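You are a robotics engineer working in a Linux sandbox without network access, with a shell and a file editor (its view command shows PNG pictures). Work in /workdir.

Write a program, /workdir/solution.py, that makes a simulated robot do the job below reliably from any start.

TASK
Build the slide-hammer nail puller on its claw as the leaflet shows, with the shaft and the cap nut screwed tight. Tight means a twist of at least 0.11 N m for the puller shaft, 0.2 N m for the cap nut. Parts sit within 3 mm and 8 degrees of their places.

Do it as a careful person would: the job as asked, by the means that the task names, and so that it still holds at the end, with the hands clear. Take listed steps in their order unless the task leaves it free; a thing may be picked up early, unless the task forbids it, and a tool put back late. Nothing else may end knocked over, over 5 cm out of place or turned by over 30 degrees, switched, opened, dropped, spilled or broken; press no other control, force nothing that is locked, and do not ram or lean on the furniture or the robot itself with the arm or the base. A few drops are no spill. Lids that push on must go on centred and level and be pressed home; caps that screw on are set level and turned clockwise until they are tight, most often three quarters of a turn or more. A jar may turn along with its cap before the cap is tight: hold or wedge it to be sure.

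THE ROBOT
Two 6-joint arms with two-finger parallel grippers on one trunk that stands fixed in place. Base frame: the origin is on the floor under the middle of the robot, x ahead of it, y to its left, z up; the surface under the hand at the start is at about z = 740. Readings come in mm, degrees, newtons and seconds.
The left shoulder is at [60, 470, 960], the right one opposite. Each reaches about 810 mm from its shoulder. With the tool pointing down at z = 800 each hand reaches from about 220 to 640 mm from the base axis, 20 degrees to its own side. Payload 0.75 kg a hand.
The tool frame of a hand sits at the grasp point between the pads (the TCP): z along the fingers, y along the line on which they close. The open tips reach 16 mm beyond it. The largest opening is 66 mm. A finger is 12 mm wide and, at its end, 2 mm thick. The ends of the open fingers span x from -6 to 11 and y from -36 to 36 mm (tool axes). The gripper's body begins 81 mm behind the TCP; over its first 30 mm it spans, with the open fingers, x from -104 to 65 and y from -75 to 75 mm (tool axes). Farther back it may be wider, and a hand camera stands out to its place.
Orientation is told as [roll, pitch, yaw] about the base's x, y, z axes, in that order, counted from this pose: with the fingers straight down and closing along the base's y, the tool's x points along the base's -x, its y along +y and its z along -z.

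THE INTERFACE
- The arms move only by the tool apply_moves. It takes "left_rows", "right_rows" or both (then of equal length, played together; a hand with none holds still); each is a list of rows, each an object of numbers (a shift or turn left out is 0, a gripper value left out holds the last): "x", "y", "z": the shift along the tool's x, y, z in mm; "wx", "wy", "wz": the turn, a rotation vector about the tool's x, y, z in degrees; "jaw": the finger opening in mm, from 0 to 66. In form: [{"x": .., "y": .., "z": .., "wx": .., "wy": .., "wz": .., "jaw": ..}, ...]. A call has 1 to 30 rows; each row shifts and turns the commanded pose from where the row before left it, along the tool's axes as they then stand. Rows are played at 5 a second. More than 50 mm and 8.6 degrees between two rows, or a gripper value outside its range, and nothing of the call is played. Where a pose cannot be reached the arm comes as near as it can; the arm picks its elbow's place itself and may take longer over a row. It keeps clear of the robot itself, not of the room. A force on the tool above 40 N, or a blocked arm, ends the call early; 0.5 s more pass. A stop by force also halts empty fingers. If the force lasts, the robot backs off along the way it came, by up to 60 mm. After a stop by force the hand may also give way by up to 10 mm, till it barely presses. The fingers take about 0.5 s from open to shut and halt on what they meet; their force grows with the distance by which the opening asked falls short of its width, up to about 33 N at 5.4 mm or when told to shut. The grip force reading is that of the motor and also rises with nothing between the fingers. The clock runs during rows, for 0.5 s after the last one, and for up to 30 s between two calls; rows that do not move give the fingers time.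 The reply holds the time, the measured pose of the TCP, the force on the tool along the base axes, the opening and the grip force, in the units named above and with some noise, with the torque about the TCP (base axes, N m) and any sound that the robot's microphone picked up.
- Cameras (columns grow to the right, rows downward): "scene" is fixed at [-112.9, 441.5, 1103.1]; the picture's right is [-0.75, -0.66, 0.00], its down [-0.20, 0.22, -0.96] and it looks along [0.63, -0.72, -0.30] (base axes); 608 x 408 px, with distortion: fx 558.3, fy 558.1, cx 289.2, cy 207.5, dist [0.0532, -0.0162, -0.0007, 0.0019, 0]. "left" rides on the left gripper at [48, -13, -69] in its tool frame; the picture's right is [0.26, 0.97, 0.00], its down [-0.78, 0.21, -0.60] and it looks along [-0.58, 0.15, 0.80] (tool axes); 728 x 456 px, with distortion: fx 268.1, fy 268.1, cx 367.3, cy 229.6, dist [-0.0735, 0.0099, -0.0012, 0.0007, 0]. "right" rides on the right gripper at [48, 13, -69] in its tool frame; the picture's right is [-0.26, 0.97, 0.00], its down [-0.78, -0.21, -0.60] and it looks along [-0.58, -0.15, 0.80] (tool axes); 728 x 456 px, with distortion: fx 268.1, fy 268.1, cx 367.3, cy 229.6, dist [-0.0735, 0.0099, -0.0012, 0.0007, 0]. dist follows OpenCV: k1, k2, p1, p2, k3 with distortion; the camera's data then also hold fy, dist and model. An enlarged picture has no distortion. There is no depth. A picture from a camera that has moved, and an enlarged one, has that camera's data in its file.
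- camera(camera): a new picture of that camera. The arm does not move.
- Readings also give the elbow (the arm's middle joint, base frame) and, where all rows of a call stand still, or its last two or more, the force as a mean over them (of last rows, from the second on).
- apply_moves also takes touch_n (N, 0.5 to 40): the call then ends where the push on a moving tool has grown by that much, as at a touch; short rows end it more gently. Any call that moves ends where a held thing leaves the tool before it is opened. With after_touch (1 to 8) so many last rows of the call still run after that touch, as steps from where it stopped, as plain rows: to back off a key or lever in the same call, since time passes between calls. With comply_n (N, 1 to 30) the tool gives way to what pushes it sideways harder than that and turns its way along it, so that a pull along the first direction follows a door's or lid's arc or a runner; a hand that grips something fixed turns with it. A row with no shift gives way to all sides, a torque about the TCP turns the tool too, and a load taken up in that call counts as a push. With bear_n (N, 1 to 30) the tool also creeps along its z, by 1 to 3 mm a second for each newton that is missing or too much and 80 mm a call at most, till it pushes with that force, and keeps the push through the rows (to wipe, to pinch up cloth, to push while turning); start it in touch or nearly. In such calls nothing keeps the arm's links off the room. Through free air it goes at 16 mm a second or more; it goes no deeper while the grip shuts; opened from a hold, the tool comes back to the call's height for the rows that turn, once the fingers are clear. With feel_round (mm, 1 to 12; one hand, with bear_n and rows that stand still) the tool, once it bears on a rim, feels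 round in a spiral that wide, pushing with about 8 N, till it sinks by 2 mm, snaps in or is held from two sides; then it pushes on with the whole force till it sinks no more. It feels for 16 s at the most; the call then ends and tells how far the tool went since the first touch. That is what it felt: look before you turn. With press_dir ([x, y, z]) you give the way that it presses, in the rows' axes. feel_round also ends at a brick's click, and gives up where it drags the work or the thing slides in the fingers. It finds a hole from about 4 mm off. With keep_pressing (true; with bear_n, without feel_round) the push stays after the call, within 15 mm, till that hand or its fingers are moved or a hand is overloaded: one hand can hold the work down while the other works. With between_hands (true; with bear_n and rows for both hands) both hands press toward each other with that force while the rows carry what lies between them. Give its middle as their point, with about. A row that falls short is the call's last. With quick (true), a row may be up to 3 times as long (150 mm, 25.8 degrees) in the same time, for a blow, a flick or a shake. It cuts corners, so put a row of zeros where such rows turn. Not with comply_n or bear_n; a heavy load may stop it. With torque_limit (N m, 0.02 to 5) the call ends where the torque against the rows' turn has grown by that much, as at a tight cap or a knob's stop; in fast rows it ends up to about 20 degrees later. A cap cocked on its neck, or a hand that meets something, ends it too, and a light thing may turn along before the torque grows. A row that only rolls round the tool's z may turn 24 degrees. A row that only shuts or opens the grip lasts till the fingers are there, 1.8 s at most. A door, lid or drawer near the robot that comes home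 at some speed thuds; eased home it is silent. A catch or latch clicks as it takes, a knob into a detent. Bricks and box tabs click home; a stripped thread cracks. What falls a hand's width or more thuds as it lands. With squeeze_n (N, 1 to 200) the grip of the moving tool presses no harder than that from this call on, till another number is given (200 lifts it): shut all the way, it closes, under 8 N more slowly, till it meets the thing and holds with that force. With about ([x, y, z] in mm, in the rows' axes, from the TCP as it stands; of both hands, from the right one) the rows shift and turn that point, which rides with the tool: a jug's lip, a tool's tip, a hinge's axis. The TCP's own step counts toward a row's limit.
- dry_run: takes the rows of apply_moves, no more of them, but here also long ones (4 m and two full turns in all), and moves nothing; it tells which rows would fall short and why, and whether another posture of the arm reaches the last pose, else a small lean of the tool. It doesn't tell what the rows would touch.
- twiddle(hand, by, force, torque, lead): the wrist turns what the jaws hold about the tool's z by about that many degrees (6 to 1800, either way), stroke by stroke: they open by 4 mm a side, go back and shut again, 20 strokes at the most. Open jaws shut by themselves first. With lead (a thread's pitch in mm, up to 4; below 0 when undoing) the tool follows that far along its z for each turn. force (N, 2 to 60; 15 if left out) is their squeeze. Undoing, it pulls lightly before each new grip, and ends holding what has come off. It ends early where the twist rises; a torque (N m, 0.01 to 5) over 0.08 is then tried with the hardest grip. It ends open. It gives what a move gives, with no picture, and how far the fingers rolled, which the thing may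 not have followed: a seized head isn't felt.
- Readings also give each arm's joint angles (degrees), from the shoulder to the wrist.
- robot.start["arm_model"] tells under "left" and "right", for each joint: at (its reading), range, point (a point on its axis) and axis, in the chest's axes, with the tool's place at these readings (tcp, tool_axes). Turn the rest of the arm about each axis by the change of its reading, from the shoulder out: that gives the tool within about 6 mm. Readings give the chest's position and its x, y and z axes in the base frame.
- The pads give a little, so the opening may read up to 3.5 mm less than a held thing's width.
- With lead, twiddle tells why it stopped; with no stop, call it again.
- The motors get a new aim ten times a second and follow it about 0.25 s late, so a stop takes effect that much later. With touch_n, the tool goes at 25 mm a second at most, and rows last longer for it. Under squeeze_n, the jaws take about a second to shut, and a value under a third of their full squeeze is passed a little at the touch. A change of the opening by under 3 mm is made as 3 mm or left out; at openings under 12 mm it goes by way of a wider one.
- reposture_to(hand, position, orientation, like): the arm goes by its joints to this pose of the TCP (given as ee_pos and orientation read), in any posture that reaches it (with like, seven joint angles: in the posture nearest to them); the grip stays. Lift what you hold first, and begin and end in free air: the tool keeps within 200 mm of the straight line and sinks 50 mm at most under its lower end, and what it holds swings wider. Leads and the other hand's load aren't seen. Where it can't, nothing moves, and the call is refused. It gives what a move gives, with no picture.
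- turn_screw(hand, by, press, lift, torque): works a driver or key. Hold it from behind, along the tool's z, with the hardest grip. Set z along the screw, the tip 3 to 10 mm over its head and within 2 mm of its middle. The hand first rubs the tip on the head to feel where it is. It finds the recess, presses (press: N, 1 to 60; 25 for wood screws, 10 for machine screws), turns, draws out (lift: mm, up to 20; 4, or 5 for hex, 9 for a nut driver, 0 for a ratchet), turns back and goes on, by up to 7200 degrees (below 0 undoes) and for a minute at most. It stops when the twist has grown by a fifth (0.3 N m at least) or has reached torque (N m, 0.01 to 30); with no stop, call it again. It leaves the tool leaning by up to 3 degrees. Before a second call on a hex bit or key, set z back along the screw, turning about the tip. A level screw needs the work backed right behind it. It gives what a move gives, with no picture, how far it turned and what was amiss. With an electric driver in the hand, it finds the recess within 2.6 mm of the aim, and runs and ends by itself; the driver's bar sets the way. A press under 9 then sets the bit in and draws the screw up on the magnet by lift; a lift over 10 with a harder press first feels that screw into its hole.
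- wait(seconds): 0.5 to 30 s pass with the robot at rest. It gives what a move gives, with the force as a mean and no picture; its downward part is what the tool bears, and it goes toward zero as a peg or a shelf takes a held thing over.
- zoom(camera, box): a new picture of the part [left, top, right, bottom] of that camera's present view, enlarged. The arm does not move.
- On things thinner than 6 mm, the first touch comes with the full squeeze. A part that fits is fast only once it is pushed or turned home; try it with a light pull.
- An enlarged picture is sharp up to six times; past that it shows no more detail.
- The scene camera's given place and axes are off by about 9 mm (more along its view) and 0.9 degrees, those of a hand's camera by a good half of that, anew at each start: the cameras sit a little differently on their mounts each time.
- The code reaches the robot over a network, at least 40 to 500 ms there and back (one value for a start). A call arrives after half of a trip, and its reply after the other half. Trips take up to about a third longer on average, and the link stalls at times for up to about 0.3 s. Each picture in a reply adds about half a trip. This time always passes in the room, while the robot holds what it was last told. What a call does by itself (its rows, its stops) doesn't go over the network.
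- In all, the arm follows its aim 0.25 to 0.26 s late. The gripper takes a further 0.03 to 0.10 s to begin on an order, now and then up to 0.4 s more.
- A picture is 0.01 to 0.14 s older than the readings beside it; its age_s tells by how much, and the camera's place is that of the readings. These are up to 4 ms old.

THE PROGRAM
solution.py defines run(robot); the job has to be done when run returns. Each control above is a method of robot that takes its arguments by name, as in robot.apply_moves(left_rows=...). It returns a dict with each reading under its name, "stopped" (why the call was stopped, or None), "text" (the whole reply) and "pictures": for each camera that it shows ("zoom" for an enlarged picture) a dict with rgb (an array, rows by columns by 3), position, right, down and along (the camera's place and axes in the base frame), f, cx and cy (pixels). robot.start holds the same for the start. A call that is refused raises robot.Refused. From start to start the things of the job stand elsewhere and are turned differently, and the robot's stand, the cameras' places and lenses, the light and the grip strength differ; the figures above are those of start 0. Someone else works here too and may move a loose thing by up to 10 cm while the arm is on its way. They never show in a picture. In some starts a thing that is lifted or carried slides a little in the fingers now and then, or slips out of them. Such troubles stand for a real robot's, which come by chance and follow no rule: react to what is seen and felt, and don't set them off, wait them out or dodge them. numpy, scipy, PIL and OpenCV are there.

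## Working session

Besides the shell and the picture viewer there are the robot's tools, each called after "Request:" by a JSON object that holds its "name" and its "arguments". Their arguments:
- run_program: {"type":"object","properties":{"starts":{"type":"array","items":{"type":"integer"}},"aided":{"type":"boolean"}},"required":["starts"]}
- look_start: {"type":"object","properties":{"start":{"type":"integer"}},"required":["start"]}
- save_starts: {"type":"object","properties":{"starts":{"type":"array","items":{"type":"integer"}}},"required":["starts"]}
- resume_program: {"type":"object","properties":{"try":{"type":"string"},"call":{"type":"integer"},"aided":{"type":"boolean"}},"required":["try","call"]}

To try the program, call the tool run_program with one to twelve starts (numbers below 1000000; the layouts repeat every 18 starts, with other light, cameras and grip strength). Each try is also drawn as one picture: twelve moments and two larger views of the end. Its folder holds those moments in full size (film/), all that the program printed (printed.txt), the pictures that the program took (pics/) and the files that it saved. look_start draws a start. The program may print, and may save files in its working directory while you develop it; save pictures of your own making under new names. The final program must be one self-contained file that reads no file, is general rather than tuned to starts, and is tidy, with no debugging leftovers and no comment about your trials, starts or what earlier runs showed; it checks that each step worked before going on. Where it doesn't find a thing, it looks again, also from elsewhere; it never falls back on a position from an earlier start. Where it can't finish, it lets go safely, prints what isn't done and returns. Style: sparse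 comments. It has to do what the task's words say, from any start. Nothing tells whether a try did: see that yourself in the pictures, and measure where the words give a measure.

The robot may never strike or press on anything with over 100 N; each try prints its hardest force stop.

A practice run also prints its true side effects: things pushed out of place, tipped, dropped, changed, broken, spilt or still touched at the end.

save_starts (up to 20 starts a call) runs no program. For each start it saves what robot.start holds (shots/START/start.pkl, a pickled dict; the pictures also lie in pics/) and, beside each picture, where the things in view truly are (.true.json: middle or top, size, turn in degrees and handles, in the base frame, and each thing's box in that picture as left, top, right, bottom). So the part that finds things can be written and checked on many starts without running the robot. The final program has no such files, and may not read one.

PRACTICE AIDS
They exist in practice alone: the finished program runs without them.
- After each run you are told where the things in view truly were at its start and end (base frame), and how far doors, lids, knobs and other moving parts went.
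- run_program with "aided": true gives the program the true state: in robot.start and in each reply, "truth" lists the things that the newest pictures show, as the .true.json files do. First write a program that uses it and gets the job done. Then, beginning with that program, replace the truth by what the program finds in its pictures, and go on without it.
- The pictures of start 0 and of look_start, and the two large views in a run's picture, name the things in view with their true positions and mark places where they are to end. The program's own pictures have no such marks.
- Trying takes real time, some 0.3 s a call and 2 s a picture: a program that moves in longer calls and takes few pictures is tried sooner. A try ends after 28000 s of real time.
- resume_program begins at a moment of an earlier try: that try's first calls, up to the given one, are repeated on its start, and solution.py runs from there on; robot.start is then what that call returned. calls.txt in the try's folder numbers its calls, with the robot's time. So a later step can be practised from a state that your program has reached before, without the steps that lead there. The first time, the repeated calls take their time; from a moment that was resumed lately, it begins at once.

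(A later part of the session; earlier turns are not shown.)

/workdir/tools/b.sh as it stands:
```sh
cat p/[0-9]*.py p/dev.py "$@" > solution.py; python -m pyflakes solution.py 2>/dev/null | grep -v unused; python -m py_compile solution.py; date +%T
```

```bash
cd /workdir && sed -n 331,660p p/8job.py; sh tools/b.sh
```

```text
    # ------------------------------------------------------------ handling

    def make_room(self, arm, point):
        other = self.room.other(arm)
        p = other.pose()[0]
        if norm((p - point)[:2]) < 230 or norm((p - self.stud.origin)[:2]) < 110 or p[2] < TABLE + 220:
            self.room.travel(other, HOME)

    def come_down(self, way):
        way.go(14, 15, 0.9, 0.8)
        way.go(3.5, 3.5, 0.6, 0.4)
        way.go(0)
        if way.reached()[2] > 1.3:
            way.go(-min(way.reached()[2], 4))

    def pick(self, way, part):
        arm, self.last_pick, (part.origin, part.axis) = way.arm, way, way.pose
        self.make_room(arm, way.base)
        way.begin(self.room, way.jaw)
        self.confirm(arm, part)
        way.base, way.pose = part.at(way.along), (part.origin, part.axis)
        self.come_down(way)
        width = arm.grip(0, squeeze_n=part.squeeze)
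        if not -6 < width - (12 if part is self.shaft else 2 * part.radius) < 2:
            note('missed', arm, part)  #dbg
            arm.release(way.jaw)
            way.go(way.marks[-1], 80, 0)
            part.misses.append(way.azimuth)
            raise Trouble(f'the fingers missed the {part.name}')
        arm.take(part, part.origin, part.axis, centred=True)
        note('picked', arm, part)  #dbg
        way.go(way.marks[-1] + 10, 80, 0)
        if part.heavy:
            arm.bias = np.clip(arm.goal - arm.q, -2 * DEG, 2 * DEG)

    def put_down(self, way, part):
        arm, (origin, axis) = way.arm, way.pose
        way.spot, way.hold, way.base = part.spot, way.stance @ part.hold, origin
        self.make_room(arm, origin)
        way.begin(self.room)
        self.come_down(way)
        way.go(way.height - 2)
        part.origin, part.axis = np.r_[arm.held()[0][:2], origin[2]], axis
        arm.release(way.jaw)
        way.go(way.marks[-1], 80, 0)
        self.confirm(arm, part)

    def relay(self, part, margin=7):
        """Moves the part to a better place. False if there is no way to."""
        ways = self.relay_ways(part, margin)
        if ways:
            say('relay', part.name, ways[0].pose, ways[1].pose)  #dbg
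            self.pick(ways[0], part)
            self.put_down(ways[1], part)
        return bool(ways)

    def fetch(self, part):
        """Takes the part up in a grip fit for mounting and returns the arm."""
        for margin in 7, 2, 7:
            way = self.direct_grip(part, part.origin, part.axis, 17) or self.direct_grip(part, part.origin, part.axis, margin)
            if way:
                self.pick(way, part)
                return way.arm
            if not self.relay(part, margin):
                foot = part.middle()[2] - (part.height / 2 if part.upright() else part.radius)
                self.room.cut((part.gap(level(foot, 3)) < 28) & (self.room.heights < TABLE + 35), foot - 3)
        raise Trouble(f'no hand can get at the {part.name}')

    def measure(self, way, part, views, sideways):
        """Sees how the held part lies in the fingers now. False if the pictures do not show it."""
        arm, slant = way.arm, 7 if part is self.shaft else 12
        steady, shifted = (fit(part.profile, views, *arm.held(), (wide, wide, deep), (lean, lean), arm.hides)
                           for wide, deep, lean in ((sideways, 9, 2), (1.5 * sideways, 17, slant)))
        origin, axis, share = shifted if shifted[2] > steady[2] + 0.06 else steady
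        shot('align', arm, part, views, origin, axis, share)  #dbg
        if share > 0.3:
            arm.take(part, origin, axis)
            way.spot, way.hold = part.spot, part.hold
        return share > 0.3

    def align(self, way, part, swing):
        """Measures the held part and the tip that it goes on. False if either is not seen."""
        arm, other, post = way.arm, self.room.other(way.arm), self.post(part)
        tip, facing, size = post.at(post.height), arm.facing(), min(part.height, 70) / 2
        first = self.room.look(other, tip, across(facing + swing, facing), 10)
        views = [other.zoom(tip + (4 + size) * UP, 24 + size)]
        if post is self.stud:
            self.room.look(other, tip, across(first, facing), 10)
        views.append((other if post is self.stud else arm).zoom(tip + (4 + size) * UP, 24 + size))
        bare = max(self.seat(part), post.height - 45)
        profile = STUD if post is self.stud else [(4, bare)] + [corner for corner in ROD if corner[1] > bare]
        span = 5 + abs(swing) / 10
        foot, _, share = fit(profile, views, np.r_[post.origin[:2], CLAW_TOP], post.axis, (span, span, 2), hidden=arm.hides)
        say('post', share, foot - post.origin, foot + post.axis * post.height - self.stud.origin)  #dbg
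        if share < 0.27 or not self.measure(way, part, views, 5):
            return False
        tip = foot + post.axis * post.height
        if post is self.shaft:
            post.axis = unit(tip - post.origin)
        post.origin = tip - post.axis * post.height
        way.base, way.axis = post.origin, post.axis
        return True

    def thread(self, way, part):
        """Brings the held part's bore down over the tip of its post."""
        top, swings = self.post(part).height, itertools.cycle((0, 30, -30))
        swing, other = next(swings), self.room.other(way.arm)
        for _ in range(7):
            way.go(top + 17, 15, 0.9, 0.8)
            way.go(top + 10, 3.5, 0.6, 0.5)
            before = way.reached()
            if not self.align(way, part, swing):
                swing = next(swings)
            elif norm(way.reached() - before) < 2.5:
                way.go(top + 3, 3.5, 0.6, 0.3)
                if part.bore:
                    if way.go(max(top - 11, self.seat(part)), 3.5, 0.5, give=4.5):
                        return
                else:
                    depth = top - self.seat(part) - part.thread
                    way.go(top - depth - 3, 3, 0.5, give=4.5)
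                    if part is self.shaft:
                        self.measure(way, part, [other.zoom(self.stud.at(30), 50)], 1.5)
                    note(f'threaded {way.reached()}', way.arm, part)  #dbg
                    if way.reached() @ way.axis < top - depth + 3:
                        return
            way.go(top + 32, 30, 0)
        raise Trouble(f'the {part.name} does not go on')

    def bring(self, part):
        """Fetches the part and sets it over the tip of its post."""
        arm = self.fetch(part)
        way = self.mount_way(arm, part, part.spot, part.hold)
        if way.score == -np.inf:
            self.room.travel(self.room.other(arm), HOME)
            way = self.mount_way(arm, part, part.spot, part.hold)
        if way.score == -np.inf:
            raise Trouble(f'the {part.name} cannot be brought to its place')
        say('mount', part.name, arm.name, way.azimuth, way.swings, way.bend, round(way.score, 1))  #dbg
        way.begin(self.room)
        self.thread(way, part)
        return way

    def take_again(self, part):
        """Grips a ring that has caught on the shaft."""
        arm, height = self.nearest(part.origin), self.height(part)
        self.room.travel(self.room.other(arm), HOME)
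        way = self.mount_way(arm, part, PAD + 2 * UP - 0.6 * part.height * tool(0, 50)[2], tool(0, 50), [part])
        if way.score == -np.inf:
            raise Trouble(f'no hand can get at the {part.name}')
        way.base, way.height = part.origin - height * way.axis, height + 10
        way.sidle(self.room, way.bearing(), way.jaw)
        way.go(height, 3.5, 0.7, 0.6)
        arm.grip(0, squeeze_n=part.squeeze)
        arm.take(part, part.origin, part.axis, centred=True)
        way.spot, way.hold, way.base = part.spot, part.hold, self.shaft.origin
        return way

    def slide_down(self, way, part):
        seat = self.seat(part)
        if part.bore > 5 and way.height > SHOULDER - 8:
            for attempt in range(7):
                way.go(SHOULDER + 20, 15, 0.3, 0.3, give=9)
                way.go(SHOULDER + 4, 4, 0.5, 0.3)
                if way.go(SHOULDER - 10, 3.5, 0.4, give=4.5):
                    break
                say('SHOULDER', attempt)  #dbg
                way.base = self.shaft.origin + rot(2, 2.4 * attempt)[:, 0] * (1 + 0.15 * attempt)
            else:
                raise Trouble(f'the {part.name} catches on the shoulder of the shaft')
            way.base = self.shaft.origin
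        if way.height > seat + 12:
            way.go(seat + 9, 12, 0.3, 0.2, give=9)
        way.go(seat - 2, 4, 0.3, give=6)
        if way.reached() @ way.axis > seat + 1.5:
            way.go(way.height - 3, 4, 0)
        note(f'down {way.reached() - seat * way.axis}', way.arm, part)  #dbg

    def let_go(self, arm, part):
        arm.release(self.opening(part))
        arm.slide(12 * UP - 55 * rot(2, arm.facing() * DEG)[:, 0])

    def free_hands(self, part):
        """Puts back what is held, unless it is on its post, and takes the fingers away from the post."""
        post = self.post(part)
        for arm in self.arms:
            if arm.load and post.gap(arm.held()[0]) > 0:
                self.put_down(self.last_pick, part)
            elif post.origin is not None and norm((arm.pose()[0] - post.origin)[:2]) < 40:
                self.let_go(arm, part)

    # ------------------------------------------------------------ screwing

    def start_thread(self, way, part):
        """Turns the held part back as far as the arm can go, then clockwise into its thread, and lets go."""
        self.room.travel(self.room.other(way.arm), HOME)
        post, now = self.post(part), way.bearing()
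        run = way.stroke(self.room, way.jaw, self.spare(), through=now)
        way.orbit(now, run[0])
        way.orbit(run[0], run[-1], 0.5)
        note('started', way.arm, part)  #dbg
        part.origin, part.axis = post.at(self.seat(part) + part.thread - (run[0] - run[-1]) / 360 * PITCH), post.axis
        way.arm.release(way.jaw)
        way.orbit(run[-1], now, -2)
        self.let_go(way.arm, part)

    def reach_for(self, part, hold):
        """Puts the open fingers round the mounted part, in the posture that gives the best stroke."""
        jaw, options = self.opening(part), []
        for arm, tilt, bend, bent in itertools.product(self.arms, hold.tilts, (1, -1), hold.bents):
            way = Way(arm, PAD, tool(0, tilt), part.at(hold.along), self.shaft.axis, [0], [0])
            way.bend = bend
            run = way.stroke(self.room, jaw, {**self.spare(), part: 99 if part is self.cap else 5, self.room.other(arm): 99}, bent)
            if len(run) > 4:
                worth = min(np.ptp(run), hold.stroke) + bent - tilt / 8 - norm(part.origin - arm.shoulder) / 20
                if hold is BY_HEXAGON and np.ptp(run) < 55:  # a short stroke that failed is next tried on another phase of the flats
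                    worth -= 15 * np.cos(6 * (run[-1] - np.array(self.stroke_ends)) * DEG).sum()
                options.append((worth, way, run))
        if not options:
            raise Trouble(f'there is no room to turn the {part.name}')
        _, way, run = max(options, key=lambda option: option[0])
        self.room.travel(self.room.other(way.arm), HOME)
        way.sidle(self.room, run[len(run) // 3], jaw)
        say('reach', part.name, way.arm.name, way.bend, round(heading(way.hold[[2, 0], 2] * [-1, 1])), run[0], run[-1], way.reached())  #dbg
        way.orbit(run[len(run) // 3], run[0])
        return way, run[0], run[-1]

    def screw(self, part, hold, degrees):
        """Turns the part clockwise, stroke by stroke, by up to so many degrees. Returns the arm and whether it got tight."""
        way, first, last = self.reach_for(part, hold)
        marks = np.linspace(first, last, int((first - last) / hold.step + 1.9))
        arm, centred, end, firm, strained = way.arm, way.offset - way.miss(), last, 0, 0
        offsets, frictions = way.rehearse(marks)
        say('friction', (100 * frictions).round())  #dbg
        while degrees > 0 and firm < 2 and strained < 3:
            way.offset = centred
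            way.orbit(end, first)
            centred = centred - 0.6 * way.miss()
            narrowest = arm.grip(0, squeeze_n=200)
            if abs(narrowest - hold.width) > 4:
                raise Trouble(f'the fingers missed the {part.name}')
            gripped, twists = way.miss(), [0, 0]
            for start, end, way.offset, friction in zip(marks, marks[1:], offsets, frictions):
                sink = np.clip(self.height(part) - self.seat(part), 0, (start - end) / 360 * PITCH)
                way.orbit(start, end, sink)
                part.origin, degrees = part.at(-sink), degrees - (start - end)
                narrowest = min(narrowest, arm.get('opening'))
                twists.append(way.twist() - friction)
                firm = firm + 1 if twists[-1] > hold.twist or arm.get('opening') - narrowest > hold.spread else 0
                if firm == 2 or degrees <= 0 or norm((way.miss() - gripped)[:2]) > 8:
                    break
            strained += np.convolve(twists, np.ones(3) / 3).max() > STRAIN
            note(f'stroke {[int(100 * t) for t in twists[2:]]} {gripped} {way.miss()}', arm, part)  #dbg
            arm.grip(self.opening(part))
        way.orbit(end, (2 * first + last) / 3)
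        self.let_go(arm, part)
        self.stroke_ends += [last] * (hold is BY_HEXAGON)
        return arm, firm == 2 or strained == 3

    # ------------------------------------------------------------ the steps

    def set_out(self, part):
        """Moves a part now if the standing shaft would be in the way of getting it later."""
        if not self.handy(part, part.origin, part.axis):
            self.relay(part)

    def add_ring(self, part):
        if not self.seated(part):
            way = self.bring(part) if self.height(part) == np.inf else self.take_again(part)
            self.slide_down(way, part)
            self.let_go(way.arm, part)
            self.check_seat(way.arm, part)

    def add_screwed(self, part):
        if self.height(part) == np.inf:
            self.start_thread(self.bring(part), part)
        if part is self.shaft and self.height(part) > 1:
            self.screw(part, BY_ROD, self.height(part) / PITCH * 360 + 300)
        arm, tight = self.screw(part, BY_HEXAGON, 200) if part is self.shaft else self.screw(part, BY_CAP, 2900)
        self.check_seat(arm, part)
        if not tight:
            raise Trouble(f'the {part.name} does not get tight')

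    def persist(self, step, part):
        """Does a step. After a mishap it frees the hands, finds the part anew and goes on from there."""
        for attempt in range(9):
            try:
                if attempt:
                    self.free_hands(part)
                    self.search(part)
                return step(part)
            except (Trouble, self.robot.Refused) as trouble:
                print(f'Trying again: {trouble}.')
        raise GiveUp(f'all tries with the {part.name} failed')

    def finish(self):
        """Sets down whatever is still held and takes both hands clear."""
        for arm in self.arms:
            with contextlib.suppress(Trouble):
                if arm.load:
                    self.free_hands(arm.load)
            with contextlib.suppress(Trouble):
                if arm.load:
                    arm.slide((TABLE - arm.held()[0][2]) * UP, touch_n=8)
                    self.let_go(arm, arm.load or self.cap)
        for arm in self.arms if self.room else ():
            with contextlib.suppress(Trouble):
                self.free_hands(self.cap if self.built else self.shaft)
                self.room.travel(arm, HOME)

    def run(self):
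        try:
            self.survey()
            for part in self.parts[1:]:
                self.persist(self.set_out, part)
            for part in self.parts:
                self.persist(self.add_ring if part.bore else self.add_screwed, part)
                part.origin, part.axis = self.post(part).at(self.seat(part)), self.post(part).axis
                self.built.append(part)
            print('The nail puller is built, with the shaft and the cap nut tight.')
        except (GiveUp, Trouble, self.robot.Refused) as reason:
            print(f'Stopped: {reason}. Not done:', ', '.join(part.name for part in self.parts[len(self.built):]))
        finally:
            self.finish()


def run(robot):
    Job(robot).run()
10:20:35
```

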